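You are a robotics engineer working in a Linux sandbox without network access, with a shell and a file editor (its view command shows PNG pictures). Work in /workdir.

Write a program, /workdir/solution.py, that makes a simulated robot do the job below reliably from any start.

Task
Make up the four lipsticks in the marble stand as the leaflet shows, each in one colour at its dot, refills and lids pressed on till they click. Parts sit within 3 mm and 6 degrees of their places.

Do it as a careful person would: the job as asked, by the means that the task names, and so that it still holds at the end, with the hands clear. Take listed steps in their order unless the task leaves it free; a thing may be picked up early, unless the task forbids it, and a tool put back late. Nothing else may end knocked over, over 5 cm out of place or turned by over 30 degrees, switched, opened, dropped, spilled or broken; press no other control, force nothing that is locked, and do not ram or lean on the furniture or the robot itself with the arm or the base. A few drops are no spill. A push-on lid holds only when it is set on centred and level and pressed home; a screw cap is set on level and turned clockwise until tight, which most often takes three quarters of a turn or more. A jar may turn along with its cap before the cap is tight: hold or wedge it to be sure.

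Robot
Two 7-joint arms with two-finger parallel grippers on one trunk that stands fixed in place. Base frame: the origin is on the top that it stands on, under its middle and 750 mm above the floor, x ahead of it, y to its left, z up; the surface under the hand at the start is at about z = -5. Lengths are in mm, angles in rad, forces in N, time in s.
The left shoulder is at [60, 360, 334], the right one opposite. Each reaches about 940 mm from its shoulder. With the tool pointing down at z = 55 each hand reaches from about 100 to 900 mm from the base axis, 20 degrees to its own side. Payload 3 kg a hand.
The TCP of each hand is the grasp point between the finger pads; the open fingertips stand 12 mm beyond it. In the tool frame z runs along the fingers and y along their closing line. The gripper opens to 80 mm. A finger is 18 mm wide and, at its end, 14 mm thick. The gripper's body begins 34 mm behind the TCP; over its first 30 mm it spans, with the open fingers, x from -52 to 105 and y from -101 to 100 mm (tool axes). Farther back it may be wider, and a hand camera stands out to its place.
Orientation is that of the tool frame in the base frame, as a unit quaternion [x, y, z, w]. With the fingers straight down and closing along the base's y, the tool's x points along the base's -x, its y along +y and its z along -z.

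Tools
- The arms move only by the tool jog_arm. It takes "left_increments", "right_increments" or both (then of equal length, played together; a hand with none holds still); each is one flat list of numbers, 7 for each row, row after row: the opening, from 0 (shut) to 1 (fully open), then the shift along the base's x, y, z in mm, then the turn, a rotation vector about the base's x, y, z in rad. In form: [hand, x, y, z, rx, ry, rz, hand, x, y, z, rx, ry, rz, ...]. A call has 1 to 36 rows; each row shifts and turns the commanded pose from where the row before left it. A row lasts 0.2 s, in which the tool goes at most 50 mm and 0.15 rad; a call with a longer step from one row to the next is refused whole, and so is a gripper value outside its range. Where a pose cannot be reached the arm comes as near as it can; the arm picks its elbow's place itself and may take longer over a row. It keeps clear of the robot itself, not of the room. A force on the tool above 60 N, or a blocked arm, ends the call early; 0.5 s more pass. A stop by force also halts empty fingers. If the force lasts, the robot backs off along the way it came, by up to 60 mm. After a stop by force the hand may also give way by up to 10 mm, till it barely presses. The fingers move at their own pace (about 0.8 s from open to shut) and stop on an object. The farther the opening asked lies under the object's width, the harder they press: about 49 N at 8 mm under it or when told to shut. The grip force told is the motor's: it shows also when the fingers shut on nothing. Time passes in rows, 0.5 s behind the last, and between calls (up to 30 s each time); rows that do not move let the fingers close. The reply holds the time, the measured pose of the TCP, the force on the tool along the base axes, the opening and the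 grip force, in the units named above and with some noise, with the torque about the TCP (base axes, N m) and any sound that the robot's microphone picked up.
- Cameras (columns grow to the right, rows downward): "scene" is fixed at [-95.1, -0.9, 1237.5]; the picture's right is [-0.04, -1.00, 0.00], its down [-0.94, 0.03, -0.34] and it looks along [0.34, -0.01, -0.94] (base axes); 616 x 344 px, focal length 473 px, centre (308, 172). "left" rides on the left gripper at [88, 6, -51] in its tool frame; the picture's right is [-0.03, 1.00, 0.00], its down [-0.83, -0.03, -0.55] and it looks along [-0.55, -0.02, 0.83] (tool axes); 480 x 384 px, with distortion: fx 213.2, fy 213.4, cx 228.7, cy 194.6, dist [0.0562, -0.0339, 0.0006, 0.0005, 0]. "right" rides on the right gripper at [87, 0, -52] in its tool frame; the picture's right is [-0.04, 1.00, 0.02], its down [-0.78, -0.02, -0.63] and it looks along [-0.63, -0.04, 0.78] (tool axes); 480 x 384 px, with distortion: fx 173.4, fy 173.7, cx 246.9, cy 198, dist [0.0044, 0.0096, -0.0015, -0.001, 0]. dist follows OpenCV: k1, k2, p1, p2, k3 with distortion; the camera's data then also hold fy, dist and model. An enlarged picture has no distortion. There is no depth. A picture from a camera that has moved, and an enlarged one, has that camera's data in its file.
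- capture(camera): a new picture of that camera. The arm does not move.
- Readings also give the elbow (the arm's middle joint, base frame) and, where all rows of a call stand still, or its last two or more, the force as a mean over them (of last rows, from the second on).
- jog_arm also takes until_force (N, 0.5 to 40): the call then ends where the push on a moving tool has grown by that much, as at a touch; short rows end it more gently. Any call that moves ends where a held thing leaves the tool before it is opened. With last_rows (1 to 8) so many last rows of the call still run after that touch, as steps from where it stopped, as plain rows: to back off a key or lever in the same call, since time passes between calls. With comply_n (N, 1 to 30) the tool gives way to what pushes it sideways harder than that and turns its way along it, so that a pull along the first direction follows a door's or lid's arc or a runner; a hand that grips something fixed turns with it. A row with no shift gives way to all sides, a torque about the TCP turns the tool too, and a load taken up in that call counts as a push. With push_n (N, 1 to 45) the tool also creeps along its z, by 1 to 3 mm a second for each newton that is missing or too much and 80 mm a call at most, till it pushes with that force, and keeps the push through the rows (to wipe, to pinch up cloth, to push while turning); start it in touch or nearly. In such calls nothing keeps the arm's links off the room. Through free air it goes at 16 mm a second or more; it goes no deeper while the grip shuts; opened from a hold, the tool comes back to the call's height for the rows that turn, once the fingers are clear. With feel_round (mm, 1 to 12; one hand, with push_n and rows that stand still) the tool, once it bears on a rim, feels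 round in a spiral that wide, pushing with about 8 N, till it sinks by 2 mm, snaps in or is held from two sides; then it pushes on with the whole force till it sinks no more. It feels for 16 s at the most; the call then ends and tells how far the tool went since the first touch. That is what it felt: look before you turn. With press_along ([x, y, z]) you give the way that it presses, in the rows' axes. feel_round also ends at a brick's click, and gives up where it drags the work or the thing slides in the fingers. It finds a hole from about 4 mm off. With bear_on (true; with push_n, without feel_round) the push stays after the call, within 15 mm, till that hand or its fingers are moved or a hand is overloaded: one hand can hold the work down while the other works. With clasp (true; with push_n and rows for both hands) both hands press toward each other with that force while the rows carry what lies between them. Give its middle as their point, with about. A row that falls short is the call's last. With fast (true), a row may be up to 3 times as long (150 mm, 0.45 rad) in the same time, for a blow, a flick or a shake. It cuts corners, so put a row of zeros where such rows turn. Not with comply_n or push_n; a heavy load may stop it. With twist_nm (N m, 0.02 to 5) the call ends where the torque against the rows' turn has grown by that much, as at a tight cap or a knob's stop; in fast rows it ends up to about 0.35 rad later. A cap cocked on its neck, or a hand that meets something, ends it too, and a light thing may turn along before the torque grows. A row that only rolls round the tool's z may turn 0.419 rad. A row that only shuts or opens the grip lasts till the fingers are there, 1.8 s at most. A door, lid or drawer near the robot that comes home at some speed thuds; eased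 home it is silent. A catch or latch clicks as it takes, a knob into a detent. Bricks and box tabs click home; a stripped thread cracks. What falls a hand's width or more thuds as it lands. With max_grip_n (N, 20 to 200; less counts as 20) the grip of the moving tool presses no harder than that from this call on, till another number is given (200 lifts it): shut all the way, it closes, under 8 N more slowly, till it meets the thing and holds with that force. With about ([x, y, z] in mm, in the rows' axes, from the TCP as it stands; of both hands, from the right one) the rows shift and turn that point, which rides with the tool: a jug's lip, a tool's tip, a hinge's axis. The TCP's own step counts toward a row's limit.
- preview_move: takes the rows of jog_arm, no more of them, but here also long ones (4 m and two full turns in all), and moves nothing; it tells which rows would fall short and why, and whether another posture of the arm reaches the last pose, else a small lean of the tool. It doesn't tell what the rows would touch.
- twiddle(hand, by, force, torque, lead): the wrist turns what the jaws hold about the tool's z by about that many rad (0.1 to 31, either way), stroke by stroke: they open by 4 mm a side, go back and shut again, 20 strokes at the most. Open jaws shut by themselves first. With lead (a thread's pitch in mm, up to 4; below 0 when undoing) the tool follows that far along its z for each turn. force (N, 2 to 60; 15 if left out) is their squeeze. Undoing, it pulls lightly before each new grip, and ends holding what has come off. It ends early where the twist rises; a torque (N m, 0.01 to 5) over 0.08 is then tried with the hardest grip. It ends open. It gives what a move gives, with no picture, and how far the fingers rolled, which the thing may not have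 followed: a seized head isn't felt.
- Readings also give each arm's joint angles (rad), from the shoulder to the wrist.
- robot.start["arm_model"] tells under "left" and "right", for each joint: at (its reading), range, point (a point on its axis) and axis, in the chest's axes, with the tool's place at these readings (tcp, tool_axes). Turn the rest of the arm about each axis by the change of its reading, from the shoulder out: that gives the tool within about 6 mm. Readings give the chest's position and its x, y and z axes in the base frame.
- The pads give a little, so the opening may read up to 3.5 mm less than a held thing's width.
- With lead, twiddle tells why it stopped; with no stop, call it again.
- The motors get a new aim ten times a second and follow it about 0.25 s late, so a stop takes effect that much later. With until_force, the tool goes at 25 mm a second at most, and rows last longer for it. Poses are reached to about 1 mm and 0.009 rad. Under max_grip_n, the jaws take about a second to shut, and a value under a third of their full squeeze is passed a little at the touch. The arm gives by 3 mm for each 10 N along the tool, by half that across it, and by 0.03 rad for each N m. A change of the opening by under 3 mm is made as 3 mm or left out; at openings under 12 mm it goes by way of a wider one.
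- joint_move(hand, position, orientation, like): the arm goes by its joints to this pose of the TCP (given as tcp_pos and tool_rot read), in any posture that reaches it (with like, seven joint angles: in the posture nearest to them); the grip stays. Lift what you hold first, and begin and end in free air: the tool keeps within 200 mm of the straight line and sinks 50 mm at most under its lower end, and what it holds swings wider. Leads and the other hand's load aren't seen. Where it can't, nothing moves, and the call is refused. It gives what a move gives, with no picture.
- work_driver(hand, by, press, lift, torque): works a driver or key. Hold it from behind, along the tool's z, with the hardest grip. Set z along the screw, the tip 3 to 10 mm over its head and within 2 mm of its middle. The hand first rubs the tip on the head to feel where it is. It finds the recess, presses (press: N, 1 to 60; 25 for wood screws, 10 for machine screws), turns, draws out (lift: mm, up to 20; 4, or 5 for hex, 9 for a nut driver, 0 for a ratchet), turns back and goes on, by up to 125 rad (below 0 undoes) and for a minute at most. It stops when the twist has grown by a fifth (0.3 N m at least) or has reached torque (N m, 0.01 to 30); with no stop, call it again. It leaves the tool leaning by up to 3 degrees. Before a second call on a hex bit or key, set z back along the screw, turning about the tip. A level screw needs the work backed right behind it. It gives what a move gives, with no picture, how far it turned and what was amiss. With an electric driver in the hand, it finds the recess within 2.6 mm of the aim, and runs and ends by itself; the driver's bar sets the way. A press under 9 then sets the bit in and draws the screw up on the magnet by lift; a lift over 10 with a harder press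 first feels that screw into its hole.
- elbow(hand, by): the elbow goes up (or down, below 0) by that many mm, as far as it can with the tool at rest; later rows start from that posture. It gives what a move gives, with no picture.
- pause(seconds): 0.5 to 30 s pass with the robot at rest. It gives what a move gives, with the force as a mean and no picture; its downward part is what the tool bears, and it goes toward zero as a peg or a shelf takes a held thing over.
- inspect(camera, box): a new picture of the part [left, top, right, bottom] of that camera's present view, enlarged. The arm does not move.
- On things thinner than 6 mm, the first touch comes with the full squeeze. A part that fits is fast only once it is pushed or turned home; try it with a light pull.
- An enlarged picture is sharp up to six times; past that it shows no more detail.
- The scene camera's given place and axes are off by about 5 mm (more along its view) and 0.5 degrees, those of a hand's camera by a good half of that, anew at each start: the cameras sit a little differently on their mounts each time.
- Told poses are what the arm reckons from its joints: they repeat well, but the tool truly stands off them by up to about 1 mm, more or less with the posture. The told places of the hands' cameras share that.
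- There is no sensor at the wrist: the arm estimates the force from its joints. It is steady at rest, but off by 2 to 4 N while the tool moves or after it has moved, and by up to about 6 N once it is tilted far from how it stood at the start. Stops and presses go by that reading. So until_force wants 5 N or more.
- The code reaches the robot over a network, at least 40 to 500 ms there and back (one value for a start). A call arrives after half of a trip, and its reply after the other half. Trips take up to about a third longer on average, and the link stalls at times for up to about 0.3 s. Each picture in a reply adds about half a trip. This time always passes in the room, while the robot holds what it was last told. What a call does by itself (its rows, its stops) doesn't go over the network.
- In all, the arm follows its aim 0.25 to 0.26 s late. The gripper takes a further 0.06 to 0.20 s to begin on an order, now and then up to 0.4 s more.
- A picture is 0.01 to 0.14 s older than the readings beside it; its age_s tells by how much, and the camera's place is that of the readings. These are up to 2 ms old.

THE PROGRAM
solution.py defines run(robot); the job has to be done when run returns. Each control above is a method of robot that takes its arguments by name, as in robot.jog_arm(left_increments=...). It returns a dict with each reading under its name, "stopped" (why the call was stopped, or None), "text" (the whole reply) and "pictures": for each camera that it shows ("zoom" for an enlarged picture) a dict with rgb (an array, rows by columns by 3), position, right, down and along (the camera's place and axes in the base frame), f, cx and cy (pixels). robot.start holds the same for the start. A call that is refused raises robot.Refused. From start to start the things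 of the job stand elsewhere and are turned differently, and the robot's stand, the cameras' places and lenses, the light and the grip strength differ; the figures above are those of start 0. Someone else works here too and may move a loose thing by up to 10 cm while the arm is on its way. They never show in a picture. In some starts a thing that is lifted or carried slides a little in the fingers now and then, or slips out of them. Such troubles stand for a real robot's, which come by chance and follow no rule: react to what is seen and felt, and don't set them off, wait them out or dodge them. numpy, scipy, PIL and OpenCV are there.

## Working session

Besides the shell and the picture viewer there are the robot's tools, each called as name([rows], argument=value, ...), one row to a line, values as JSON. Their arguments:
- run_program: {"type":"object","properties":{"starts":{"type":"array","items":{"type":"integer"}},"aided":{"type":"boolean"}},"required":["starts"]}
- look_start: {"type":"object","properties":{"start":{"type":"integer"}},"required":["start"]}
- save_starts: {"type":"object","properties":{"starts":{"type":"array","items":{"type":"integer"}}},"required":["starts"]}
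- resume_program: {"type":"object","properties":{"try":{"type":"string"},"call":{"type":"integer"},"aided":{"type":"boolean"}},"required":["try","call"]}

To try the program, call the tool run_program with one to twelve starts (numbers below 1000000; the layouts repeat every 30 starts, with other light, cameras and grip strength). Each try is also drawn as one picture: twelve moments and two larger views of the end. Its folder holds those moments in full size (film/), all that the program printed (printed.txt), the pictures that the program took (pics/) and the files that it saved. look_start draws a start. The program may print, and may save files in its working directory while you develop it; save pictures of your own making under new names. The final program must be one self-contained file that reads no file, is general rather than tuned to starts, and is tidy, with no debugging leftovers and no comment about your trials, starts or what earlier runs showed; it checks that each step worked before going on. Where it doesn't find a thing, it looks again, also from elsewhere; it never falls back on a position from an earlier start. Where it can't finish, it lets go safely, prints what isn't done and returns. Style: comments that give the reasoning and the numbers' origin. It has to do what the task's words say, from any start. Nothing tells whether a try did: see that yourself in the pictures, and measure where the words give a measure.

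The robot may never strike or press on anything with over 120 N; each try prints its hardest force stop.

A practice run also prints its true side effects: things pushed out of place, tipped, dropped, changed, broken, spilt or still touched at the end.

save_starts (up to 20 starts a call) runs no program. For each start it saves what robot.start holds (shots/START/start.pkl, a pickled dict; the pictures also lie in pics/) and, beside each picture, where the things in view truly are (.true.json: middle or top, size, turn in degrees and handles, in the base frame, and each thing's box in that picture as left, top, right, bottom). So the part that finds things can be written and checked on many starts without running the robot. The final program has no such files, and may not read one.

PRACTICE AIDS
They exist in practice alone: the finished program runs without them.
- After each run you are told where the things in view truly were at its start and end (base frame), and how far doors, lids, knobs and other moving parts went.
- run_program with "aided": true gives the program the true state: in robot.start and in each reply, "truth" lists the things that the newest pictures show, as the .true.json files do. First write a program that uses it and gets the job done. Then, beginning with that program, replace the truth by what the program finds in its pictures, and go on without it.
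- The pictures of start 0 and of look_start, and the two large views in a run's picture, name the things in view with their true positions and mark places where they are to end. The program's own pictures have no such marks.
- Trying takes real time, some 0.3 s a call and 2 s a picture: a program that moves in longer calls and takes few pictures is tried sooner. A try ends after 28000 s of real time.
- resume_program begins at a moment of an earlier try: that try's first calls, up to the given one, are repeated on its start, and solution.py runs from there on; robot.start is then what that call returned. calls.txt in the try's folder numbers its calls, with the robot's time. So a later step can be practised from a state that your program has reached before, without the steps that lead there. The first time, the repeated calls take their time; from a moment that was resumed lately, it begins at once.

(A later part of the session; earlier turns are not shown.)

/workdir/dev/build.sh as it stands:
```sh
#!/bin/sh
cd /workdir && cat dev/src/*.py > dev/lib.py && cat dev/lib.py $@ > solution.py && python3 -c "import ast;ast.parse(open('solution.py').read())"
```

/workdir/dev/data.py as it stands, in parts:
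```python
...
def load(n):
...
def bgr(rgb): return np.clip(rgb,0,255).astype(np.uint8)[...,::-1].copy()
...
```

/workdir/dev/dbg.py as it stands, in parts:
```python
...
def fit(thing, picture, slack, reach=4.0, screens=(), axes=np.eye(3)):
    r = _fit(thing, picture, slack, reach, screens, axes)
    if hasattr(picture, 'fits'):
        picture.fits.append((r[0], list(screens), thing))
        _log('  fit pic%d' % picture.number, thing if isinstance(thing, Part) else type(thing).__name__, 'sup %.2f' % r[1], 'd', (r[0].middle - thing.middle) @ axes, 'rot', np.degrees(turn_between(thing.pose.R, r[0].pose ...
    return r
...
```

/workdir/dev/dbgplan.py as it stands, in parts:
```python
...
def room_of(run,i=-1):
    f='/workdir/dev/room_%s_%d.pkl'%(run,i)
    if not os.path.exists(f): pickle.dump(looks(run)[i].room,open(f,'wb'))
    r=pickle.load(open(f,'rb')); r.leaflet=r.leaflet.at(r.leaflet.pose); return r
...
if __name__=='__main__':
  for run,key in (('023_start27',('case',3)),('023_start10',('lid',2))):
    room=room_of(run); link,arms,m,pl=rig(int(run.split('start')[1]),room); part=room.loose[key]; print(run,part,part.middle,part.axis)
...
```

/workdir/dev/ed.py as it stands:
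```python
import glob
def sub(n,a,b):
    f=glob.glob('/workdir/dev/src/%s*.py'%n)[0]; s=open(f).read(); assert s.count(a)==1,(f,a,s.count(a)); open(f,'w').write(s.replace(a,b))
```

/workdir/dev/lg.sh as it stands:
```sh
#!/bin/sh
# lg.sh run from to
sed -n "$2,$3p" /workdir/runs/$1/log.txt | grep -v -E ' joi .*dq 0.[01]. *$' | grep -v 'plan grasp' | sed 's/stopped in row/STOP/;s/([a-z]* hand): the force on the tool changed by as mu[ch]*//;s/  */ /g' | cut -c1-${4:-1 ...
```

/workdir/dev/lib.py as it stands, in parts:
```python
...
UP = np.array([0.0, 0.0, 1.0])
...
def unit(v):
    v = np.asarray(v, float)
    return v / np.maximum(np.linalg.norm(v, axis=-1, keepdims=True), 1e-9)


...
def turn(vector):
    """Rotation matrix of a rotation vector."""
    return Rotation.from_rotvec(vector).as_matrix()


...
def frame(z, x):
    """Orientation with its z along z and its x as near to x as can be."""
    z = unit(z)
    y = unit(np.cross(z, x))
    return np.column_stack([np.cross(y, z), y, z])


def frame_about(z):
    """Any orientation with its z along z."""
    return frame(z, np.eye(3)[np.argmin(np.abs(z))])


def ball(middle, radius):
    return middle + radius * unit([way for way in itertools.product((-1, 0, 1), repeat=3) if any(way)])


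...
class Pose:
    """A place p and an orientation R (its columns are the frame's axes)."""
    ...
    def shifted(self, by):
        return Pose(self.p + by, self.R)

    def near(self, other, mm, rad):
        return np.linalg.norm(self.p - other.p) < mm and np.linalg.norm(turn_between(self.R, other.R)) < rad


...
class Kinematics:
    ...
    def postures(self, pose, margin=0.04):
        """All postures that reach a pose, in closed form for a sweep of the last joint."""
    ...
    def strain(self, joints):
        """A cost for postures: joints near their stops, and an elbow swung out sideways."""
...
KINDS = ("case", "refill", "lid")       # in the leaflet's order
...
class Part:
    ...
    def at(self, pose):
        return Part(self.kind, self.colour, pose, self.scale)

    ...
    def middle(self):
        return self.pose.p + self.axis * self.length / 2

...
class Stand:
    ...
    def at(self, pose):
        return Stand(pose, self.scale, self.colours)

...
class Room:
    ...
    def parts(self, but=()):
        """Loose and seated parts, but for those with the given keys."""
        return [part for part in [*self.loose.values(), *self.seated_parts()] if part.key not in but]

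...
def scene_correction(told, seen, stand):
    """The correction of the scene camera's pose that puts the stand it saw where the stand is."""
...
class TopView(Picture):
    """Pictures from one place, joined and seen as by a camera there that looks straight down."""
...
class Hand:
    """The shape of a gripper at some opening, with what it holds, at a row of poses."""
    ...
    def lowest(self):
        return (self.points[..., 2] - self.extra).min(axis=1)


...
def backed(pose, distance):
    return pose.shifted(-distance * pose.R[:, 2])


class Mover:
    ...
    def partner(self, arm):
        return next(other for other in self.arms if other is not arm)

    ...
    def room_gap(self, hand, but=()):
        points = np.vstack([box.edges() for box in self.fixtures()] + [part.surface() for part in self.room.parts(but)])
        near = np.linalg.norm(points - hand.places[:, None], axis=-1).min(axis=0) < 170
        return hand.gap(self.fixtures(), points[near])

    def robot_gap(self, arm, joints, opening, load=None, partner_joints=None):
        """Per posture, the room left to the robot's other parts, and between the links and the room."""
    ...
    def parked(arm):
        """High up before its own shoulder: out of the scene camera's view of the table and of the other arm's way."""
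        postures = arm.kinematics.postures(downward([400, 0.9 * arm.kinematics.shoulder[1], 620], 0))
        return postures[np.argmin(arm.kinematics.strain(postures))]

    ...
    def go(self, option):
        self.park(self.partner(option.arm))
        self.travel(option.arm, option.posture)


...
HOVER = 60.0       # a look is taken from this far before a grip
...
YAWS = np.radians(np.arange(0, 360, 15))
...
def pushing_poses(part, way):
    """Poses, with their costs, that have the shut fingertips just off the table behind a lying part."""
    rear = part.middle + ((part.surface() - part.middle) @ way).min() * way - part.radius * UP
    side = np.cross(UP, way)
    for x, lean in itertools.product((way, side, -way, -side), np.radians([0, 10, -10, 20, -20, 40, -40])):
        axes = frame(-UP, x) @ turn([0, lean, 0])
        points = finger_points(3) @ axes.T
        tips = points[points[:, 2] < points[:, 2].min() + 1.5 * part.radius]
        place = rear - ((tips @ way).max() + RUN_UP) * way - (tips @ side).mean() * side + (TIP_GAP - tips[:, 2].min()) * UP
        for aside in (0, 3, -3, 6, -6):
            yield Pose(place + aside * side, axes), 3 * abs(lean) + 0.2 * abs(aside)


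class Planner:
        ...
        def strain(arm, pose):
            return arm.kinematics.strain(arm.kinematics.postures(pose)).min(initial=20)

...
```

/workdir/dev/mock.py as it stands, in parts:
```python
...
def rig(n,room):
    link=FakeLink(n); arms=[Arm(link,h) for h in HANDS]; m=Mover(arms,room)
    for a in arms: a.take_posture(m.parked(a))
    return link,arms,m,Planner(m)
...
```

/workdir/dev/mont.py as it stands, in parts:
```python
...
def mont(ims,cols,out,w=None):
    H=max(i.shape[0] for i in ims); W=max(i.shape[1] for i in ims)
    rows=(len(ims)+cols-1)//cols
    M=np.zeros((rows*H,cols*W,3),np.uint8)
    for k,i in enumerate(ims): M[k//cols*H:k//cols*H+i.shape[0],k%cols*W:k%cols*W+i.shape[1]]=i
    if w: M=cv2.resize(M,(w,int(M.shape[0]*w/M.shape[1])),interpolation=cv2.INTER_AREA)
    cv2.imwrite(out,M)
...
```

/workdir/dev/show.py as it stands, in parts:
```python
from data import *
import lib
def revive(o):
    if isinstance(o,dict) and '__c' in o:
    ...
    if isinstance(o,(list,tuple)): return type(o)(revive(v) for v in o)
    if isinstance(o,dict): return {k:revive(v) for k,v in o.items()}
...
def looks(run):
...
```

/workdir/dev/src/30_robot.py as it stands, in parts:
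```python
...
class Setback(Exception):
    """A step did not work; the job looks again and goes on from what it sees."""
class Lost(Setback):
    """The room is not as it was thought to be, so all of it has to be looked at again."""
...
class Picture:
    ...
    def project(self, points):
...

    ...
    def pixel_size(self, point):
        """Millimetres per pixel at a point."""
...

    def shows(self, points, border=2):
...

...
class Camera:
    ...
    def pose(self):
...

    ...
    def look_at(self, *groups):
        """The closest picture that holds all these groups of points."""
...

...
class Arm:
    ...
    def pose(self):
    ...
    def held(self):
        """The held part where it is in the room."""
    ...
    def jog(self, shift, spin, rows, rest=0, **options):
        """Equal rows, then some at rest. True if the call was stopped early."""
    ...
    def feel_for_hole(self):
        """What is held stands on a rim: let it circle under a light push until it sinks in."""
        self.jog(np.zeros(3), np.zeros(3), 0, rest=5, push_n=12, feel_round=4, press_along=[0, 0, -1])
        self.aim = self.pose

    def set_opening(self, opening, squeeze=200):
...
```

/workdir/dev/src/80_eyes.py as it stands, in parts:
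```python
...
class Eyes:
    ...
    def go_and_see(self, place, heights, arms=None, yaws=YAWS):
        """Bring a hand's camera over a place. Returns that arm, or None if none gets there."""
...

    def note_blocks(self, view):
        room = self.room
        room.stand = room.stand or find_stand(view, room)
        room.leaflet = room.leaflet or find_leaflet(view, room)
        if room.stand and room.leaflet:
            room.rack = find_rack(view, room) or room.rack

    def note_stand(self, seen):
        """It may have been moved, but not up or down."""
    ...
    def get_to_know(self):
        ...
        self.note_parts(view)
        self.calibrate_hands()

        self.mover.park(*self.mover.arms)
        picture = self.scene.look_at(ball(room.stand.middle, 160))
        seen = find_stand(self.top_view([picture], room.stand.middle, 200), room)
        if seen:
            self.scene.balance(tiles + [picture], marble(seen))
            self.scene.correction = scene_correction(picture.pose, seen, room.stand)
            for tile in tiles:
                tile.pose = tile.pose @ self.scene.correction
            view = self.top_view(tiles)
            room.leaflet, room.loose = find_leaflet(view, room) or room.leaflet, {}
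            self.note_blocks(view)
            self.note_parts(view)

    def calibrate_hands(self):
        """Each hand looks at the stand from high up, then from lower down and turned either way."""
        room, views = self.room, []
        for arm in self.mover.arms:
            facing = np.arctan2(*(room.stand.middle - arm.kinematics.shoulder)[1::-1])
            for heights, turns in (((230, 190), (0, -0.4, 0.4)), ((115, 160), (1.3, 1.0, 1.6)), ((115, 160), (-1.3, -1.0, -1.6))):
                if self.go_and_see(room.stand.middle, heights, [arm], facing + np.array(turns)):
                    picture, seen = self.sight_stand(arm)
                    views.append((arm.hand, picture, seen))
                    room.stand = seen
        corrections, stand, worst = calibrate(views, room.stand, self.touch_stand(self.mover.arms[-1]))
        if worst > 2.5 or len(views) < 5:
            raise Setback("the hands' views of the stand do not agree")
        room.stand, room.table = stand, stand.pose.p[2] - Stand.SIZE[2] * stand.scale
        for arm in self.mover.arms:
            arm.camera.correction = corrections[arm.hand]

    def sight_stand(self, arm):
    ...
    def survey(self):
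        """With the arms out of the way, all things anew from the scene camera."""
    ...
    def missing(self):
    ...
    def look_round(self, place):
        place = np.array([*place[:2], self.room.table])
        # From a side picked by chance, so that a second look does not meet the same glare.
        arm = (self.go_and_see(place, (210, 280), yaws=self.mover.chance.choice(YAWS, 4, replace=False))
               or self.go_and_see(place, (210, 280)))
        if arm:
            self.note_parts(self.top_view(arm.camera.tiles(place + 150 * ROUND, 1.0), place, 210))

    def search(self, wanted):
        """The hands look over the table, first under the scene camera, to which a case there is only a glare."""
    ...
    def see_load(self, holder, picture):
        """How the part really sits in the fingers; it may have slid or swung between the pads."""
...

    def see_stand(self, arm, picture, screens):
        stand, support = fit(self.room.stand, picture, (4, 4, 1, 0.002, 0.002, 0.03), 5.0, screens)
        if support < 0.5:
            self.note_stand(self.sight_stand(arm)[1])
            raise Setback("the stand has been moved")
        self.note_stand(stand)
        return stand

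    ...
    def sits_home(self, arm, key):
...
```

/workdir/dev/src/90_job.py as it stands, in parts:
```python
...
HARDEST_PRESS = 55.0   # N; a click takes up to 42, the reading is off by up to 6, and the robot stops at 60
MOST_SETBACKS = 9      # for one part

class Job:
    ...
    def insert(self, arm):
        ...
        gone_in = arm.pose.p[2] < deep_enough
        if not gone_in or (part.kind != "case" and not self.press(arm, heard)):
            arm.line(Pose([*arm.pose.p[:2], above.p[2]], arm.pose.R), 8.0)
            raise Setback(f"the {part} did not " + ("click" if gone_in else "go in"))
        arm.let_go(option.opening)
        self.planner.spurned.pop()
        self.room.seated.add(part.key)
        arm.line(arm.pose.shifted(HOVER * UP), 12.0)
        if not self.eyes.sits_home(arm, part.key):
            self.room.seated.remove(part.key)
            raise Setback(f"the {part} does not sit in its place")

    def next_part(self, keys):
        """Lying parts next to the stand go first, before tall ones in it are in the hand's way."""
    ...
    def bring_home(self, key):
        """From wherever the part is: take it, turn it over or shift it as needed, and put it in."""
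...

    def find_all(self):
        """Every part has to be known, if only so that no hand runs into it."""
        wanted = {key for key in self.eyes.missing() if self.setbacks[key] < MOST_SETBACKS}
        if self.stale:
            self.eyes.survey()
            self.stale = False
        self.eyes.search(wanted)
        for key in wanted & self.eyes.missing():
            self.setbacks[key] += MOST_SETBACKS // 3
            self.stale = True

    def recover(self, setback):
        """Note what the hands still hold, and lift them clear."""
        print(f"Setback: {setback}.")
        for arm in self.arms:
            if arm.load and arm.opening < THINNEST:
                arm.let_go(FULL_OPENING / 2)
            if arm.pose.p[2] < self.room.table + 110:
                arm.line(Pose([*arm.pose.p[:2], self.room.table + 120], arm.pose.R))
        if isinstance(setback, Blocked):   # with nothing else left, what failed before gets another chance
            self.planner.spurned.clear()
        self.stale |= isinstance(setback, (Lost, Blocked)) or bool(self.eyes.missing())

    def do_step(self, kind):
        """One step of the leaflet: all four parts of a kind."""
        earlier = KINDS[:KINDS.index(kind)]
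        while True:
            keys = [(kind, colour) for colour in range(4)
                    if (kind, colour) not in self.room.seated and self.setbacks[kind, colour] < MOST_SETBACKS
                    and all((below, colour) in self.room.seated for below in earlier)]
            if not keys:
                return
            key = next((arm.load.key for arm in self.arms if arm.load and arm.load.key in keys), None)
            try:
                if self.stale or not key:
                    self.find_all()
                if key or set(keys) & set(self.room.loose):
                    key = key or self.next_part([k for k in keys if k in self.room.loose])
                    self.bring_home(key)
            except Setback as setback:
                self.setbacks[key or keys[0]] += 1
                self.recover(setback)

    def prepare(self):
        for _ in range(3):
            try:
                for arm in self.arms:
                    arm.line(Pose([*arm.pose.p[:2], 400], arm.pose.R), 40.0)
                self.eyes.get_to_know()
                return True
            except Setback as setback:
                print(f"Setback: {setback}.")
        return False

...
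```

```bash
cd /workdir/dev && cat src/60_finding.py
```

```text
# ------------------------------------------------------------ finding things


class TopView(Picture):
    """Pictures from one place, joined and seen as by a camera there that looks straight down."""

    def __init__(self, pictures, low, high, z, cell):
        eye = pictures[0].pose.p
        rows, columns = np.int32((np.array(high) - low)[:2] / cell)
        super().__init__(np.zeros((rows, columns, 3), np.float32), (eye[2] - z) / cell,
                         np.array([high[1] - eye[1], high[0] - eye[0]]) / cell, Pose(eye, frame(-UP, [0, -1, 0])))
        self.cell, self.valid = cell, np.zeros((rows, columns), bool)
        self.grid = np.stack(np.meshgrid(np.arange(columns), np.arange(rows)), axis=-1)
        places = self.on_level(self.grid, z)
        for picture in pictures:
            seen, rgb = self.mask(picture.shows, z), picture.sample(picture.project(places))
            shared = seen & self.valid
            if shared.sum() > 100:   # each picture has its own exposure
                rgb *= np.median((self.rgb[shared] + 1) / (rgb[shared] + 1))
            self.rgb[seen], self.valid[seen] = rgb[seen], True
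        if self.valid.any():
            self.rgb[~self.valid] = np.median(self.rgb[self.valid][::7], axis=0)
        self.value = self.rgb.max(axis=-1)
        self.level = np.median(self.value[::4, ::4])
        stride = int(10 / cell)
        self.table_light = cv2.resize(ndimage.percentile_filter(self.value[::stride, ::stride], 45, 21), (columns, rows)) + 1
        self.like = likeness(self.rgb, self.table_light)

    def mask(self, test, z):
        """A test of places on the level z, for all pixels (worked out for every third)."""
        coarse = test(self.on_level(self.grid[::3, ::3] + 1, z))
        return np.kron(coarse, np.ones((3, 3), bool))[:self.size[1], :self.size[0]]

    def blobs(self, mask, least, most):
        """Patches with an area (mm^2) between the bounds, the largest first, each as its pixels."""
        labels = ndimage.label(mask)[0]
        patches = [np.argwhere(labels[window] == k + 1)[:, ::-1] + [window[1].start, window[0].start]
                   for k, window in enumerate(ndimage.find_objects(labels))]
        return sorted((p for p in patches if least < len(p) * self.cell ** 2 < most), key=len, reverse=True)


def find_stand(view, room):
    """Any two coloured dots at a multiple of the pitch suggest a stand; its other dots and its holes confirm it."""
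    known = room.stand
    top = known.pose.p[2] if known else room.table + Stand.SIZE[2]
    tinted = view.like[..., :4].sum(axis=-1)
    spots = [view.on_level(blob.mean(axis=0), top) for blob in view.blobs(tinted > 0.3, 50, 330)]
    guesses = []
    for (a, b), (i, j) in itertools.product(itertools.permutations(spots, 2), itertools.combinations(range(4), 2)):
        scale = np.linalg.norm(b - a) / (Stand.DOTS[j, 0] - Stand.DOTS[i, 0])
        if not 0.85 < scale < 1.15:
            continue
        axes = frame(UP, b - a)
        pose = Pose((a + b) / 2 - axes @ (Stand.DOTS[i] + Stand.DOTS[j]) * scale / 2, axes)
        if known:   # its size then tells its distance
            pose.p, scale = view.pose.p + (pose.p - view.pose.p) * known.scale / scale, known.scale
        dots, holes, marble = (view.sample(view.project(pose.world((centres[:, None] + radius * ROUND) * scale)))
                               for centres, radius in ((Stand.DOTS, 5), (Stand.HOLES, 6), (Stand.HOLES, 19)))
        like = likeness(dots, view.level).mean(axis=1)
        colours = known.colours if known else max(itertools.permutations(range(4)),
                                                  key=lambda order: like[range(4), order].sum())
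        # Whether it is empty or filled, a hole is darker than the marble in its green.
        darker = ramp(holes[..., 1].mean(axis=1) / np.percentile(marble[..., 1], 70), 0.95, 0.6)
        guesses.append((like[range(4), colours].sum() + darker.sum(), Stand(pose, scale, colours)))
    for score, stand in sorted(guesses, key=lambda guess: -guess[0])[:3]:
        stand, support = fit(stand, view, (9, 9, 9, 0, 0, 0.05), 3.0, [stand.seat(*key) for key in room.seated])
        if score > (4.5 if known else 6.4) and support > 0.3:
            return stand
    return None


def find_leaflet(view, room):
    """The leaflet's foot is the nearest sharp, straight line that is much longer than stand or rack."""
    light = np.log(view.value + 10)
    yaws, across, ahead = np.radians(np.arange(-30, 30, 0.3)), np.arange(-480.0, 480, 4), np.arange(250.0, 700)
    flat = np.stack(np.meshgrid(ahead, across, [room.table + 3], indexing="ij"), axis=-1)[:, :, 0]
    sharpness = np.abs(ndimage.gaussian_filter(light, (0.8, 1.5), order=(1, 0))) / view.cell
    sharpness[~ndimage.binary_erosion(view.valid, iterations=4)] = 0
    lined = np.array([cv2.remap(sharpness, np.float32(view.project(flat @ turn(UP * yaw).T)), None, cv2.INTER_LINEAR)
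                      for yaw in yaws])
    lined = ramp(ndimage.maximum_filter1d(lined, 3, axis=1), 0.02, 0.05)
    share = ndimage.uniform_filter1d(lined, 90, axis=2, mode="constant")   # over 360 mm
    at_yaw, at_ahead, at_across = np.nonzero(share > max(0.93 * share.max(), 0.7))
    if not len(at_yaw):
        return None
    middles = ahead[at_ahead] * np.cos(yaws[at_yaw]) - across[at_across] * np.sin(yaws[at_yaw])
    k = int(np.median(at_yaw[middles < middles.min() + 40]))
    row = at_ahead[at_yaw == k].min() + 2
    # The printed frame runs along just above the foot; with it, the line's ends stand out from things beside it.
    along = np.minimum(lined[k, row - 2:row + 3].max(axis=0), lined[k, row + 6:row + 18].max(axis=0))
    gain = np.cumsum(along - 0.5)
    first, last = np.unravel_index(np.argmax(np.triu(gain - gain[:, None])), (len(gain),) * 2)
    # The line is that of the shadow, 4 mm before the board's edge, which is 4 mm off the table.
    foot = turn(UP * yaws[k]) @ [ahead[row] + 4, (across[first] + across[last]) / 2 + 2, room.table + 4]
    return Leaflet(Pose(foot, turn(UP * (yaws[k] - np.pi / 2))), across[last] - across[first] + 4)


def table_in(view, room):
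    """The pixels that show the table, and neither the leaflet's drawings nor the room beyond."""
    blank = 30.0   # the leaflet has no drawings up to this height
    return view.valid & view.mask(
        lambda places: (room.tabletop().distance(places) < blank) & ~room.leaflet.box.hides(view.pose.p, places),
        room.table + blank)


def find_rack(view, room):
    """The rack is the dark block of its size: its outline is tried at all places and turns."""
    scale = room.stand.scale
    near = room.rack.pose.p if room.rack else room.leaflet.pose.world([0, -60, 0])
    near = np.array([*near[:2], room.table + Rack.SIZE[2] * scale / 2])
    light = np.log(view.value + 10)
    slopes = np.dstack([ndimage.gaussian_filter(light, 0.7 / view.cell, order=order) for order in ((0, 1), (1, 0))])
    # All sharp edges count alike, and the soft ones of shadows not at all.
    slopes = unit(slopes) * ramp(np.linalg.norm(slopes, axis=-1, keepdims=True) / view.cell, 0.03, 0.07)
    slopes[~view.valid | view.mask(lambda places: np.linalg.norm(places - near, axis=-1) > 400, near[2])] = 0
    stride, half = round(1.6 / view.cell), 100
    slopes = np.float32(cv2.GaussianBlur(slopes, (0, 0), 2.5 / view.cell))[::stride, ::stride]
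    slopes = np.pad(slopes, ((half, half), (half, half), (0, 0)))
    guesses = []
    for yaw in np.radians(np.arange(0, 180, 2.5)):
        rack = Rack(Pose(near, turn(UP * yaw)), scale)
        points, normals, _ = rack.outline(view)
        offsets = np.round((view.project(rack.pose.world(points)) - view.project(near)) / stride)
        kernel = np.zeros((2 * half + 1, 2 * half + 1, 2), np.float32)
        kernel[tuple(np.int32(np.clip(offsets + half, 0, 2 * half)).T[::-1])] = normals
        _, score, _, at = cv2.minMaxLoc(cv2.matchTemplate(slopes, kernel, cv2.TM_CCORR))
        guesses.append((score, rack.at(Pose(view.on_level(np.array(at) * stride, near[2]), rack.pose.R))))
    score, rack = max(guesses, key=lambda guess: guess[0])
    rack, support = fit(rack, view, (5, 5, 0, 0, 0, 0.05), 7.0, [room.stand.box])
    return rack if support > 0.4 else None


def resting_ways(place, room):
    """How a part may rest near a place: (kind, axis, height of its middle, sunk, hole or None, odds)."""
    scale, stand = room.stand.scale, room.stand
    floors = [(room.table, 1.0)] + [(thing.box.pose.p[2] + thing.box.half[2], 0.9) for thing in (stand, room.rack)
                                    if thing and thing.box.distance(place) < 40]
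    for kind in KINDS:
        part = Part(kind, 0, None, scale)
        for floor, odds in floors:
            yield kind, UP, floor + part.length / 2, 0.0, None, odds
            if kind != "refill":
                yield kind, -UP, floor + part.length / 2, 0.0, None, odds * 0.95
            for axis in ROUND:
                yield kind, axis, floor + part.radius, 0.0, None, odds
        holes = [(stand.seat(kind, colour).pose.p, stand.pose.p[2] + SEATS["lid"] * scale * (kind != "case"))
                 for colour in range(4) if (kind, colour) not in room.seated
                 and (kind == "case" or ("case", colour) in room.seated)]
        if kind == "refill" and room.rack:
            holes += [(foot, room.table + Rack.SIZE[2] * scale) for foot in room.rack.pose.world(Rack.FLOORS * scale)]
        for foot, rim in holes:
            if np.linalg.norm(foot - place) < 130:
                yield kind, UP, foot[2] + part.length / 2, rim - foot[2], foot, 1.05


def explain(view, evidence, colour, blob, room):
    """The parts that could make a coloured blob, as (score, share of the best possible score, part, sunk)."""
    half, play = int(85 / view.cell), int(18 / view.cell)
    spot = blob.mean(axis=0)
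    corner = np.int32(spot) - half
    windows = {look: cv2.getRectSubPix(evidence[colour if look == TINT else look], (2 * (half + play) + 1,) * 2,
                                       tuple(np.float64(corner + half))) for look in (TINT, GOLD, BLACK)}
    windows[PLAIN] = np.maximum(windows[TINT], -0.1)   # a bore shows the part's colour, or is dark
    blocks, guesses = room.blocks(), []
    for kind, axis, z, sunk, hole, odds in resting_ways(view.on_level(spot, room.table + 25), room):
        part = Part(kind, colour, None, room.stand.scale)
        tint_at = part.length * (0.82 if kind == "refill" else 0.5)
        foot = view.on_level(spot, z + axis[2] * (tint_at - part.length / 2)) - axis * tint_at
        part.pose = Pose(foot, frame_about(axis))
        canvas = part.paint(view, corner, (2 * half + 1,) * 2, sunk)
        x, y, width, height = cv2.boundingRect(np.uint8(canvas >= 0))
        canvas = canvas[y:y + height, x:x + width]
        scores = sum(cv2.matchTemplate(window[y:y + height + 2 * play, x:x + width + 2 * play],
                                       np.float32(canvas == look), cv2.TM_CCORR) for look, window in windows.items())
        _, score, _, at = cv2.minMaxLoc(scores)
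        part.pose = part.pose.shifted(view.on_level(spot + at - play, z) - view.on_level(spot, z))
        if hole is not None:
            possible = np.linalg.norm(part.pose.p - hole) < 9
        else:
            under = part.middle - UP * (part.length / 2 if axis[2] else part.radius)
            possible = (min(box.distance(under + 6 * UP) for box in blocks) > 0
                        and min(under[2] - room.table, *(box.distance(under) for box in blocks)) < 2)
        if possible and not room.leaflet.box.hides(view.pose.p, part.middle, -2.0):
            guesses.append((score * odds, score / np.isin(canvas, (TINT, GOLD)).sum(), part, sunk))
    return sorted(guesses, key=lambda guess: -guess[0])


def find_parts(view, room):
    """The loose parts in a view, as {key: (part, how sure)}: each blob gets the part that explains it best."""
    stand, eye = room.stand, view.pose.p
    ignored = ~table_in(view, room)
    known = np.zeros(view.valid.shape, np.uint8)
    for part in room.seated_parts():
        known |= part.paint(view, (0, 0), known.shape, stand.pose.p[2] - part.pose.p[2]) >= 0
    for spot in Stand.DOTS:
        cv2.fillConvexPoly(known, np.int32(view.project(stand.pose.world((spot + Stand.DOT_RADIUS * ROUND) * stand.scale))), 1)
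    fringe = cv2.getStructuringElement(cv2.MORPH_ELLIPSE, (2 * int(2.5 / view.cell) + 1,) * 2)
    ignored |= cv2.dilate(known, fringe) > 0

    # A pixel speaks for a look that it is like and against one that it is not. Glints, above all
    # narrow ones, may be gold, and where stand or rack are seen, they may be hiding the rest of a part.
    tinted, glint = view.like[..., :4].sum(axis=-1), ramp(view.value / view.table_light, 1.1, 1.35)
    glint += glint - ndimage.grey_opening(glint, int(9 / view.cell))
    evidence = [1.3 * view.like[..., colour] + 0.4 * tinted - 0.7 for colour in range(4)]
    evidence.append(np.minimum(1.7 * view.like[..., GOLD] + 0.8 * glint * (1 - tinted) - 0.7, 1))
    evidence.append(0.8 * view.like[..., BLACK] - 0.3)
    for block in filter(None, (stand, room.rack)):
        covered = view.mask(lambda places: block.box.hides(eye, places), room.table)
        evidence[BLACK][covered] = 0
        for plane in evidence:
            plane[covered] = np.maximum(plane[covered], -0.15)

    found = {}
    blobs = [(colour, blob) for colour in range(4) for blob in view.blobs(
        ndimage.binary_opening((view.like[..., colour] > 0.5) & ~ignored, iterations=int(1.2 / view.cell)), 22, 9000)]
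    while blobs:
        blobs.sort(key=lambda entry: len(entry[1]))
        colour, blob = blobs.pop()
        for plane in evidence:
            plane[ignored] = -0.1
        guesses = [guess for guess in explain(view, evidence, colour, blob, room) if guess[1] > 0.18]
        rivals = []
        for score, share, part, sunk in guesses:
            if score > 0.8 * guesses[0][0] and len(rivals) < 5 and not any(
                    part.kind == rival.kind and part.axis @ rival.axis > 0.8 for _, _, rival, _ in rivals):
                part, support = fit(part, view, (3, 3, 0, 0, 0, 0.1), 3.0, room.blocks() + room.seated_parts())
                rivals.append((score / guesses[0][0] + 0.7 * support, share + support, part, sunk))
        if not rivals:
            continue
        _, sureness, part, sunk = max(rivals, key=lambda rival: rival[0])
        if sureness < 0.85:
            continue
        if sureness > found.get(part.key, (None, 0))[1]:
            found[part.key] = part, sureness
        ignored |= cv2.dilate(np.uint8(part.paint(view, (0, 0), known.shape, sunk) >= 0), fringe) > 0
        blobs = [(c, b[~ignored[b[:, 1], b[:, 0]]]) for c, b in blobs + [(colour, blob)]]
        blobs = [(c, b) for c, b in blobs if 22 < len(b) * view.cell ** 2 and len(b) < len(blob)]
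    return found
```

```bash
cd /workdir/dev && ./lg.sh 026_start26 41 135 260 | grep -v -E 'plan view|note_parts' | head -30; cat t20.py; python3 - <<'EOF'
from show import *
P=looks('026_start26'); ims=[]
for p in P[:45]:
    x=np.array([279,-140,15.])
    if p.shows(x,15) and p.number>5:
        q=p.project(x); r=int(40/p.pixel_size(x)); im=cv2.getRectSubPix(bgr(p.rgb),(2*r,2*r),tuple(map(float,q))); im=cv2.resize(im,(240,240),interpolation=cv2.INTER_CUBIC); cv2.putText(im,'%d %s'%(p.number,p.cam),(5,20),0,.6,(0,255,255),2); ims.append(im)
mont(ims,7,'a.png',1600)
EOF
```

```text
 look_round (170, -120)
 orange case [167 -50 9] [0. 0. 1.]
 look_round (260, -400)
 red lid [ 405 -455 3] [0.5 0.9 0. ]; purple lid [ 313 -377 3] [-0.7 0.7 0. ]; pink lid [ 298 -292 3] [-0.8 0.6 0. ]
 look_round (400, -250)
 purple lid [ 313 -375 3] [-0.7 0.7 0. ]; pink lid [ 297 -291 3] [-0.8 0.6 0. ]; orange lid [ 456 -246 3] [-0.4 0.9 0. ]
 look_round (20, -150)
 
 look_round (400, 0)
 orange refill [478 -97 1] [-0.8 -0.6 0. ]; pink refill [428 45 25] [0. 0. 1.]; purple refill [397 133 25] [0. 0. 1.]; red refill [412 89 25] [0. 0. 1.]
 look_round (170, 120)
 #63 115s joi r [225.8 105.2 201.9] F [ 1.9 -0.5 2.3] o 40.0 dq 0.21 
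 orange case [168 -52 9] [0. 0. 1.]; pink case [146 201 9] [0. 0. 1.]; red case [298 152 9] [0. 0. 1.]
 look_round (580, -330)
 orange lid [ 456 -245 3] [-0.3 0.9 0. ]
 look_round (20, 150)
 
 look_round (400, 250)
 red case [294 151 9] [0. 0. 1.]; purple refill [395 132 25] [0. 0. 1.]; red refill [411 88 25] [0. 0. 1.]
 look_round (260, 420)
 
 look_round (580, 400)
 
from show import *
run=sys.argv[1]; c=np.array(eval(sys.argv[2]),float)
P=looks(run)
_e=lib.explain; _f=lib.fit
def e(view,ev,colour,blob,room):
    g=_e(view,ev,colour,blob,room); at=view.on_level(blob.mean(0),c[2])
    if np.linalg.norm(at-c)<40: print('  blob',COLOURS[colour],len(blob)*view.cell**2,[(p.kind,p.axis.round(1).tolist(),round(s),round(sh,2)) for s,sh,p,_ in g[:3]])
    return g
def f(t,*a,**k):
    r=_f(t,*a,**k)
    if np.linalg.norm(t.middle-c)<40: print('     fit',t,r[0].middle,r[0].axis,round(r[1],2))
    return r
lib.explain=e; lib.fit=f
for ids in sys.argv[3:]:
    ps=[P[int(i)] for i in ids.split(',')]; room=ps[0].room; print(ids,ps[0].cam,ps[0].pose.p)
    v=TopView(ps,c[:2]-210,c[:2]+210,room.table+10,.8); r=find_parts(v,room)
    print('  ->',[(str(p),round(s,2)) for p,s in r.values()])
```

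View /workdir/dev/a.png

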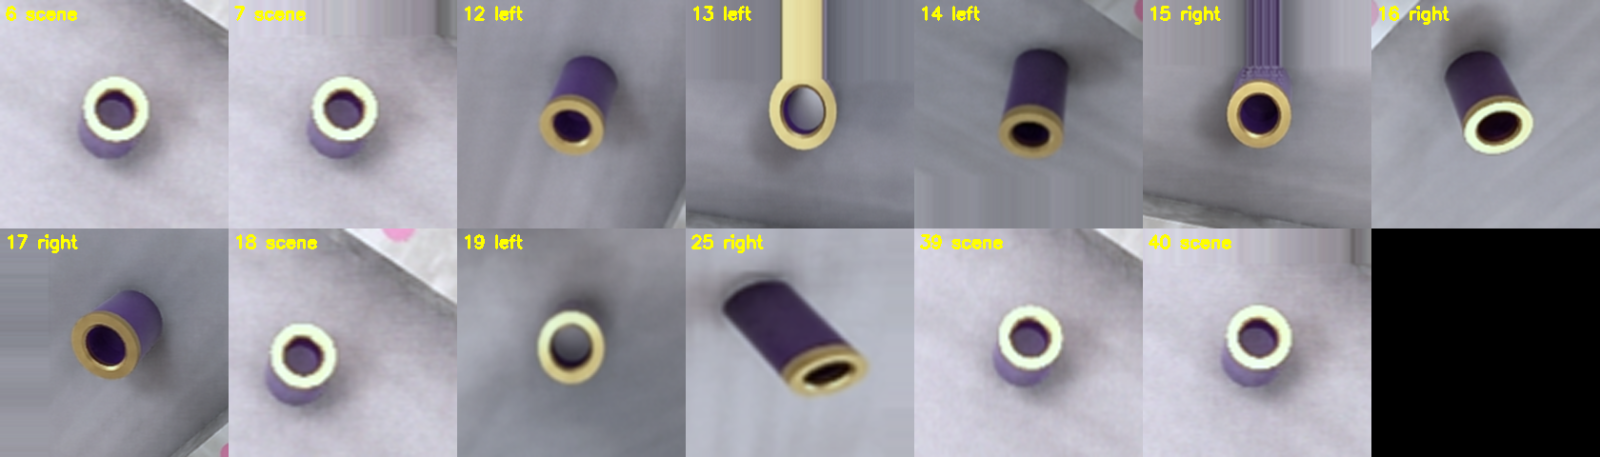

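```bash
cd /workdir/dev && python3 t20.py 026_start26 279,-140,15 6,7 18 25 39,40; python3 - <<'EOF'
from show import *
P=looks('026_start26'); p=P[39]; c=np.array([279,-140,15.])
v=TopView([P[39],P[40]],c[:2]-210,c[:2]+210,3,.8); q=np.int32(v.project(c))
np.set_printoptions(linewidth=200,precision=2,suppress=True)
for d in range(4,24,2):
    px=v.rgb[q[1]+d,q[0]-5]; print(d,px.round(),cv2.cvtColor(px.reshape(1,1,3),cv2.COLOR_RGB2HSV).ravel(),v.like[q[1]+d,q[0]-5,:5],v.table_light[q[1],q[0]].round())
EOF
cat reg.py
```

```text
6,7 scene [  53.96 -235.35 1058.02]
4 [91. 75. 94.] [289.98   0.2   93.68] [0.   0.   0.   0.29 0.  ] 214.0
6 [149. 140. 131.] [ 29.35   0.12 149.11] [0. 0. 0. 0. 0.] 214.0
8 [238. 255. 237.] [115.2    0.07 254.99] [0. 0. 0. 0. 0.] 214.0
10 [238. 255. 234.] [107.6    0.08 254.99] [0. 0. 0. 0. 0.] 214.0
12 [146. 138. 143.] [319.98   0.06 146.29] [0. 0. 0. 0. 0.] 214.0
14 [143. 127. 167.] [263.84   0.24 166.74] [0.   0.   0.   0.54 0.  ] 214.0
16 [139. 125. 160.] [263.46   0.22 160.43] [0.   0.   0.   0.44 0.  ] 214.0
18 [163. 155. 178.] [261.6    0.13 177.79] [0. 0. 0. 0. 0.] 214.0
20 [174. 171. 183.] [253.04   0.06 182.51] [0. 0. 0. 0. 0.] 214.0
22 [174. 170. 182.] [259.54   0.07 181.84] [0. 0. 0. 0. 0.] 214.0
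# regression of find_parts on the first survey + first hand searches of logged runs
from show import *
import json,re
def truth(s):
    T=[]
    for f in glob.glob('/workdir/shots/%d/pics/*.true.json'%(s%30)):
        j=json.load(open(f)); j=j if isinstance(j,list) else j.get('things',j)
        for t in j:
            if t['name'] in('lipstick case','lipstick refill','lipstick lid') and all(t['centre']!=u['centre'] for u in T): T.append(t)
    return T
def cases(run):
    f='/workdir/dev/cache_%s.pkl'%run
    if os.path.exists(f): return pickle.load(open(f,'rb'))
    P=looks(run); L=open('/workdir/runs/%s/log.txt'%run).read(); first=int(re.search(r'#(\d+)',L[L.index('PICK'):]).group(1))
    early=[p for p in P if p.call<first]; room=P[len(early)].room; groups=[]
    for p in early:
        if groups and groups[-1][-1].call==p.call-1 and groups[-1][-1].cam==p.cam: groups[-1].append(p)
        else: groups.append([p])
    k=max(i for i,g in enumerate(groups) if g[0].cam=='scene' and len(g)==1)
    G=[[g for g in groups[:k] if g[0].cam=='scene'][-1]]+groups[k+1:]
    l=room.leaflet
    room.leaflet=l.at(l.pose) if hasattr(l,'pose') else Leaflet(l.foot,2*l.box.half[0])
    for g in G:
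        for p in g: p.rgb=np.uint8(p.rgb); p.room=p.fits=None
    pickle.dump((room,G),open(f,'wb')); return room,G
def one(run):
    s=int(run.split('start')[1]); T=truth(s); room,G=cases(run); out=[]
    for g in G:
        for p in g: p.rgb=np.float32(p.rgb)
        if g[0].cam=='scene': v=TopView(g,*WORK_AREA,room.table+10,.8)
        else:
            c=np.mean([p.on_level(p.size/2,room.table) for p in g],axis=0); v=TopView(g,c[:2]-210,c[:2]+210,room.table+10,.8)
        def inside(pts):
            cc,rr=np.int32(np.clip(v.project(pts),0,v.size-1)).T; return np.mean(v.valid[rr,cc]&v.shows(pts))
        F=[(p,q) for p,q in find_parts(v,room).values() if inside(p.surface())>.9]; o=[]
        for t in T:
            m=[(p,q) for p,q in F if np.linalg.norm(p.middle-t['centre'])<20]
            if not m:
                if inside(ball(np.array(t['centre']),30))==1: o.append('miss:%s%s'%(t['name'][9:],[int(x) for x in t['centre'][:2]]))
            elif not(t['name'].endswith(m[0][0].kind) and abs(np.degrees(angle_between(m[0][0].axis,UP))-t['tilt'])<30 and np.linalg.norm(m[0][0].middle-t['centre'])<8): o.append('WRONG:%s as %s %s'%(t['name'][9:],m[0][0],m[0][0].axis))
        o+=['EXTRA:%s%s%.2f'%(p,p.middle.round(),q) for p,q in F if all(np.linalg.norm(p.middle-t['centre'])>20 for t in T)]
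        out.append('%s%d/%.2f %s'%(g[0].cam[0],len(F),min([q for _,q in F],default=0),' '.join(o)))
    return run+' T%d '%len(T)+'| '.join(out)
if __name__=='__main__':
    from multiprocessing import Pool
    runs=sys.argv[1:] or list({os.path.basename(d).split('start')[1]:os.path.basename(d) for d in sorted(glob.glob('/workdir/runs/*')) if os.path.exists(d+'/looks.pkl')}.values())
    with Pool(2) as p:
        for r in p.imap(one,runs): print(r,flush=True)Traceback (most recent call last):
  File "/workdir/dev/t20.py", line 16, in <module>
    v=TopView(ps,c[:2]-210,c[:2]+210,room.table+10,.8); r=find_parts(v,room)
                                                          ~~~~~~~~~~^^^^^^^^
  File "/workdir/dev/lib.py", line 1018, in find_parts
    ignored = ~table_in(view, room)
               ~~~~~~~~^^^^^^^^^^^^
  File "/workdir/dev/lib.py", line 928, in table_in
    return view.valid & view.mask(
                        ~~~~~~~~~^
        lambda places: (room.tabletop().distance(places) < blank) & ~room.leaflet.box.hides(view.pose.p, places),
        ^^^^^^^^^^^^^^^^^^^^^^^^^^^^^^^^^^^^^^^^^^^^^^^^^^^^^^^^^^^^^^^^^^^^^^^^^^^^^^^^^^^^^^^^^^^^^^^^^^^^^^^^^
        room.table + blank)
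        ^^^^^^^^^^^^^^^^^^^
  File "/workdir/dev/lib.py", line 858, in mask
    coarse = test(self.on_level(self.grid[::3, ::3] + 1, z))
  File "/workdir/dev/lib.py", line 929, in <lambda>
    lambda places: (room.tabletop().distance(places) < blank) & ~room.leaflet.box.hides(view.pose.p, places),
                    ~~~~~~~~~~~~~^^
  File "/workdir/dev/lib.py", line 687, in tabletop
    return Box.between((-590, -720, -30), (590, 170, 0)).carried(self.leaflet.pose)
                                                                 ^^^^^^^^^^^^^^^^^
AttributeError: 'NoneType' object has no attribute 'pose'
```

```bash
cd /workdir/dev && cat > t27.py <<'EOF'
from dbgplan import *
room=room_of('023_start10'); link,arms,m,pl=rig(10,room); key=('lid',2); p0=room.loose[key]
print([(str(p),p.middle.round()) for p in room.loose.values()],room.stand.middle,room.table)
for mid,ax,way in (((96,18),(.2,-1),(0,1,0)),((96,18),(.2,-1),(0,-1,0)),((183,-470),(1,0),(0,1,0)),((82,-245),(1,.1),(1,0,0))):
    ax=unit([*ax,0]); mid=np.array([*mid,p0.middle[2]]); part=room.loose[key]=p0.at(Pose(mid-ax*p0.length/2,frame_about(ax))); way=np.array(way,float); out=[]
    for start,cost in pushing_poses(part,way):
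        poses=[backed(start,HOVER),*(start.shifted(s*way) for s in np.linspace(0,89,5))]
        h=Hand(arms[0],[p.p for p in poses],[p.R for p in poses],3); g=m.room_gap(h,[key]).min(); low=h.lowest().min()-room.table
        r=[]
        if g>-6 and low>-6:
          for arm in arms:
            Q=[arm.kinematics.postures(p) for p in poses]
            r.append((round(max(arm.kinematics.strain(q).min() for q in Q),1),round(min(m.robot_gap(arm,q[::3],3,None,m.parked(m.partner(arm))).max() for q in Q))) if all(map(len,Q)) else (99,-99))
          out.append((round(min(g-1,low,max(x[1] for x in r)-2),1),round(g,1),round(low,1),r,start.R[:,2].round(2).tolist(),start.R[:,0].round(2).tolist()))
    print(mid,way); [print('  ',str(o).replace('np.float64','')) for o in sorted(out)[::-1][:3]]
EOF
python3 t27.py
```

```text
[('pink lid', array([107.,   4.,   6.]))] [312.61  65.01  18.  ] -5.243023457457813
[96.   18.    5.89] [0. 1. 0.]
   ((-0.1), (0.9), (1.5), [((0.5), 36), ((0.5), 36)], [-0.34, 0.0, -0.94], [0.94, 0.0, -0.34])
   ((-2.9), (-1.9), (1.5), [((0.6), 34), ((0.5), 34)], [-0.34, 0.0, -0.94], [0.94, 0.0, -0.34])
   ((-5.7), (-4.7), (1.5), [((0.6), 31), ((0.5), 31)], [-0.34, 0.0, -0.94], [0.94, 0.0, -0.34])
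[96.   18.    5.89] [ 0. -1.  0.]
   ((-0.1), (0.9), (1.5), [((1.2), 36), ((0.2), 36)], [-0.34, 0.0, -0.94], [0.94, 0.0, -0.34])
   ((-2.9), (-1.9), (1.5), [((1.2), 34), ((0.2), 34)], [-0.34, 0.0, -0.94], [0.94, 0.0, -0.34])
   ((-5.7), (-4.7), (1.5), [((1.2), 31), ((0.2), 31)], [-0.34, 0.0, -0.94], [0.94, 0.0, -0.34])
[ 183.   -470.      5.89] [0. 1. 0.]
   (-71, (-5.0), (1.5), [(99, -99), ((3.2), -69)], [0.0, -0.17, -0.98], [0.0, 0.98, -0.17])
   (-74, (-5.2), (1.5), [(99, -99), ((3.5), -72)], [0.0, -0.17, -0.98], [0.0, 0.98, -0.17])
   (-76, (-5.4), (1.5), [(99, -99), ((3.7), -74)], [0.0, -0.17, -0.98], [0.0, 0.98, -0.17])
[  82.   -245.      5.89] [1. 0. 0.]
   (-6, (9.1), (1.5), [((0.0), -9), ((3.4), -4)], [0.0, -0.34, -0.94], [0.0, 0.94, -0.34])
   (-9, (6.3), (1.5), [((0.0), -12), ((3.4), -7)], [0.0, -0.34, -0.94], [0.0, 0.94, -0.34])
   (-11, (3.7), (1.5), [((0.0), -14), ((3.4), -9)], [0.0, -0.34, -0.94], [0.0, 0.94, -0.34])
```

```bash
cd /workdir/dev && python3 - <<'EOF'
from ed import sub
sub('75','''    for x, lean in itertools.product((way, side, -way, -side), np.radians([0, 10, -10, 20, -20, 40, -40])):
        axes = frame(-UP, x) @ turn([0, lean, 0])
''','''    for yaw, lean in itertools.product(YAWS[::2], np.radians([0, 10, -10, 23, -23, 42])):
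        axes = turn(UP * yaw) @ frame(-UP, way) @ turn([0, lean, 0])
''')
sub('75','''        for aside in (0, 3, -3, 6, -6):
            yield Pose(place + aside * side, axes), 3 * abs(lean) + 0.2 * abs(aside)
''','''        for aside in (0, 3.5, -3.5, 7, -7):
            yield Pose(place + aside * side, axes), 3 * abs(lean) + 3 * abs(np.sin(2 * yaw)) + 0.2 * abs(aside)
''')
sub('30','''        self.jog(np.zeros(3), np.zeros(3), 0, rest=5, push_n=12, feel_round=4, press_along=[0, 0, -1])
        self.aim = self.pose
''','''        if not self.jog(np.zeros(3), np.zeros(3), 0, rest=5, push_n=12, feel_round=4, press_along=[0, 0, -1]):
            self.aim = self.pose.shifted(-2.4 * UP)   # it still pushes with 8 N, and the arm gives 3 mm for 10
''')
# eyes
sub('80','''            self.scene.correction = scene_correction(picture.pose, seen, room.stand)
            for tile in tiles:
                tile.pose = tile.pose @ self.scene.correction
''','''            correction = scene_correction(picture.pose, seen, room.stand)
            self.scene.correction @= correction
            for tile in tiles:
                tile.pose @= correction
''')
sub('80','arm.camera.correction = corrections[arm.hand]','arm.camera.correction @= corrections[arm.hand]')
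s=open('src/80_eyes.py').read()
a=s.index('    def see_stand(')
s=s[:a]+'''    def see_stand(self, arm, picture):
        room = self.room
        screens = room.parts() + ([arm.held] if arm.load else [])
        stand, support = fit(room.stand, picture, (4, 4, 1, 0.002, 0.002, 0.03), 5.0, screens)
        # Glare can wash out the dots; then a part that sits in the stand may vouch for its place.
        if support < 0.5 and not any(self.see_seated(arm, picture, stand, key)[1] > 0.7 for key in room.seated):
            self.note_stand(self.sight_stand(arm)[1])
            raise Setback("the stand has been moved")
        self.note_stand(stand)
        return stand

    def see_seated(self, arm, picture, stand, key, slack=(1, 1, 0, 0, 0, 0)):
        """A part in its seat, and its support. A case has nearly a millimetre of play in its hole."""
        screens = [stand.box] + self.room.parts([key]) + ([arm.held] if arm.load else [])
        return fit(stand.seat(*key), picture, slack, 3.0, screens)

    def see_seat(self, arm):
        """Where the held part's foot has to go. Part and seat are in one picture, so the camera's errors cancel."""
        kind, colour = arm.load.key
        picture = arm.camera.look_at(ball(self.room.stand.seat("case", colour).middle, 48),
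                                     ball(arm.held.middle, arm.load.length / 2 + 8))
        self.see_load(arm, picture)
        stand = self.see_stand(arm, picture)
        foot = stand.seat(kind, colour).pose.p
        if kind == "case":
            return foot
        expected = stand.seat(KINDS[KINDS.index(kind) - 1], colour)
        below, support = self.see_seated(arm, picture, stand, expected.key)
        if support < 0.3:
            self.check_home(arm, expected.key)
            raise Setback(f"the {expected} is hard to make out from this side")
        return foot + below.pose.p - expected.pose.p

    def check_home(self, arm, key):
        """A part counts as seated only while it is seen so, from here or else from one of two other sides."""
        for look in range(3):
            seat = self.room.stand.seat(*key)
            if not look or self.go_and_see(seat.middle, (110, 150), [arm], self.some_yaws()):
                picture = arm.camera.look_at(ball(self.room.stand.seat("case", key[1]).middle, 48), ball(seat.middle, 36))
                stand = self.see_stand(arm, picture)
                part, support = self.see_seated(arm, picture, stand, key, (1, 1, 5, 0.02, 0.02, 0))
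                if support > 0.4 and part.pose.near(stand.seat(*key).pose, 2.5, 0.08):   # inside the task's 3 mm and 6 degrees
                    return
        self.room.seated.remove(key)
        raise Lost(f"the {seat} does not sit in its place")
'''
s=s.replace('''        # From a side picked by chance, so that a second look does not meet the same glare.
        arm = (self.go_and_see(place, (210, 280), yaws=self.mover.chance.choice(YAWS, 4, replace=False))
               or self.go_and_see(place, (210, 280)))
''','''        arm = self.go_and_see(place, (210, 280), yaws=self.some_yaws()) or self.go_and_see(place, (210, 280))
''')
s=s.replace('''    def note_blocks(self''','''    def some_yaws(self):
        """Sides picked by chance, so that a second look does not meet the same glare."""
        return self.mover.chance.choice(YAWS, 4, replace=False)

    def note_blocks(self''')
open('src/80_eyes.py','w').write(s)
sub('90','''        if not self.eyes.sits_home(arm, part.key):
            self.room.seated.remove(part.key)
            raise Setback(f"the {part} does not sit in its place")
''','''        self.eyes.check_home(arm, part.key)
''')
s=open('src/90_job.py').read()
a=s.index('    def find_all('); b=s.index('    def recover(')
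s=s[:a]+'''    def find_all(self):
        """Every part has to be known, if only so that no hand runs into it."""
        wanted = {key for key in self.eyes.missing() if self.setbacks[key] < MOST_SETBACKS}
        for attempt in range(4):
            if self.stale or (attempt and wanted & self.eyes.missing()):
                self.eyes.survey()
                self.stale = False
            self.eyes.search(wanted)
        for key in wanted & self.eyes.missing():
            self.setbacks[key] = MOST_SETBACKS

'''+s[b:]
a=s.index('    def do_step('); b=s.index('    def prepare(')
s=s[:a]+'''    def due(self):
        """The parts still to do in the first of the leaflet's steps that is not finished."""
        for step, kind in enumerate(KINDS):
            keys = [(kind, colour) for colour in range(4)
                    if (kind, colour) not in self.room.seated and self.setbacks[kind, colour] < MOST_SETBACKS
                    and all((below, colour) in self.room.seated for below in KINDS[:step])]
            if keys:
                return keys
        return []

    def work(self):
        while keys := self.due():
            key = next((arm.load.key for arm in self.arms if arm.load and arm.load.key in keys), None)
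            try:
                if self.stale or not key:
                    self.find_all()
                if key or set(keys) & set(self.room.loose):
                    key = key or self.next_part([k for k in keys if k in self.room.loose])
                    self.bring_home(key)
            except Setback as setback:
                self.setbacks[key or keys[0]] += 2 if isinstance(setback, Blocked) else 1
                self.recover(setback)

'''+s[b:]
s=s.replace('''        for kind in KINDS:
            job.do_step(kind)
''','''        job.work()
''').replace('MOST_SETBACKS = 9      #','MOST_SETBACKS = 12     #')
open('src/90_job.py','w').write(s)
EOF
sed -i 's/sits_home/check_home/' dbg.py; ./build.sh dev/dbg.py
nohup python3 t24.py 0 > t24.out 2>&1 &
```

```text
(no output)
```

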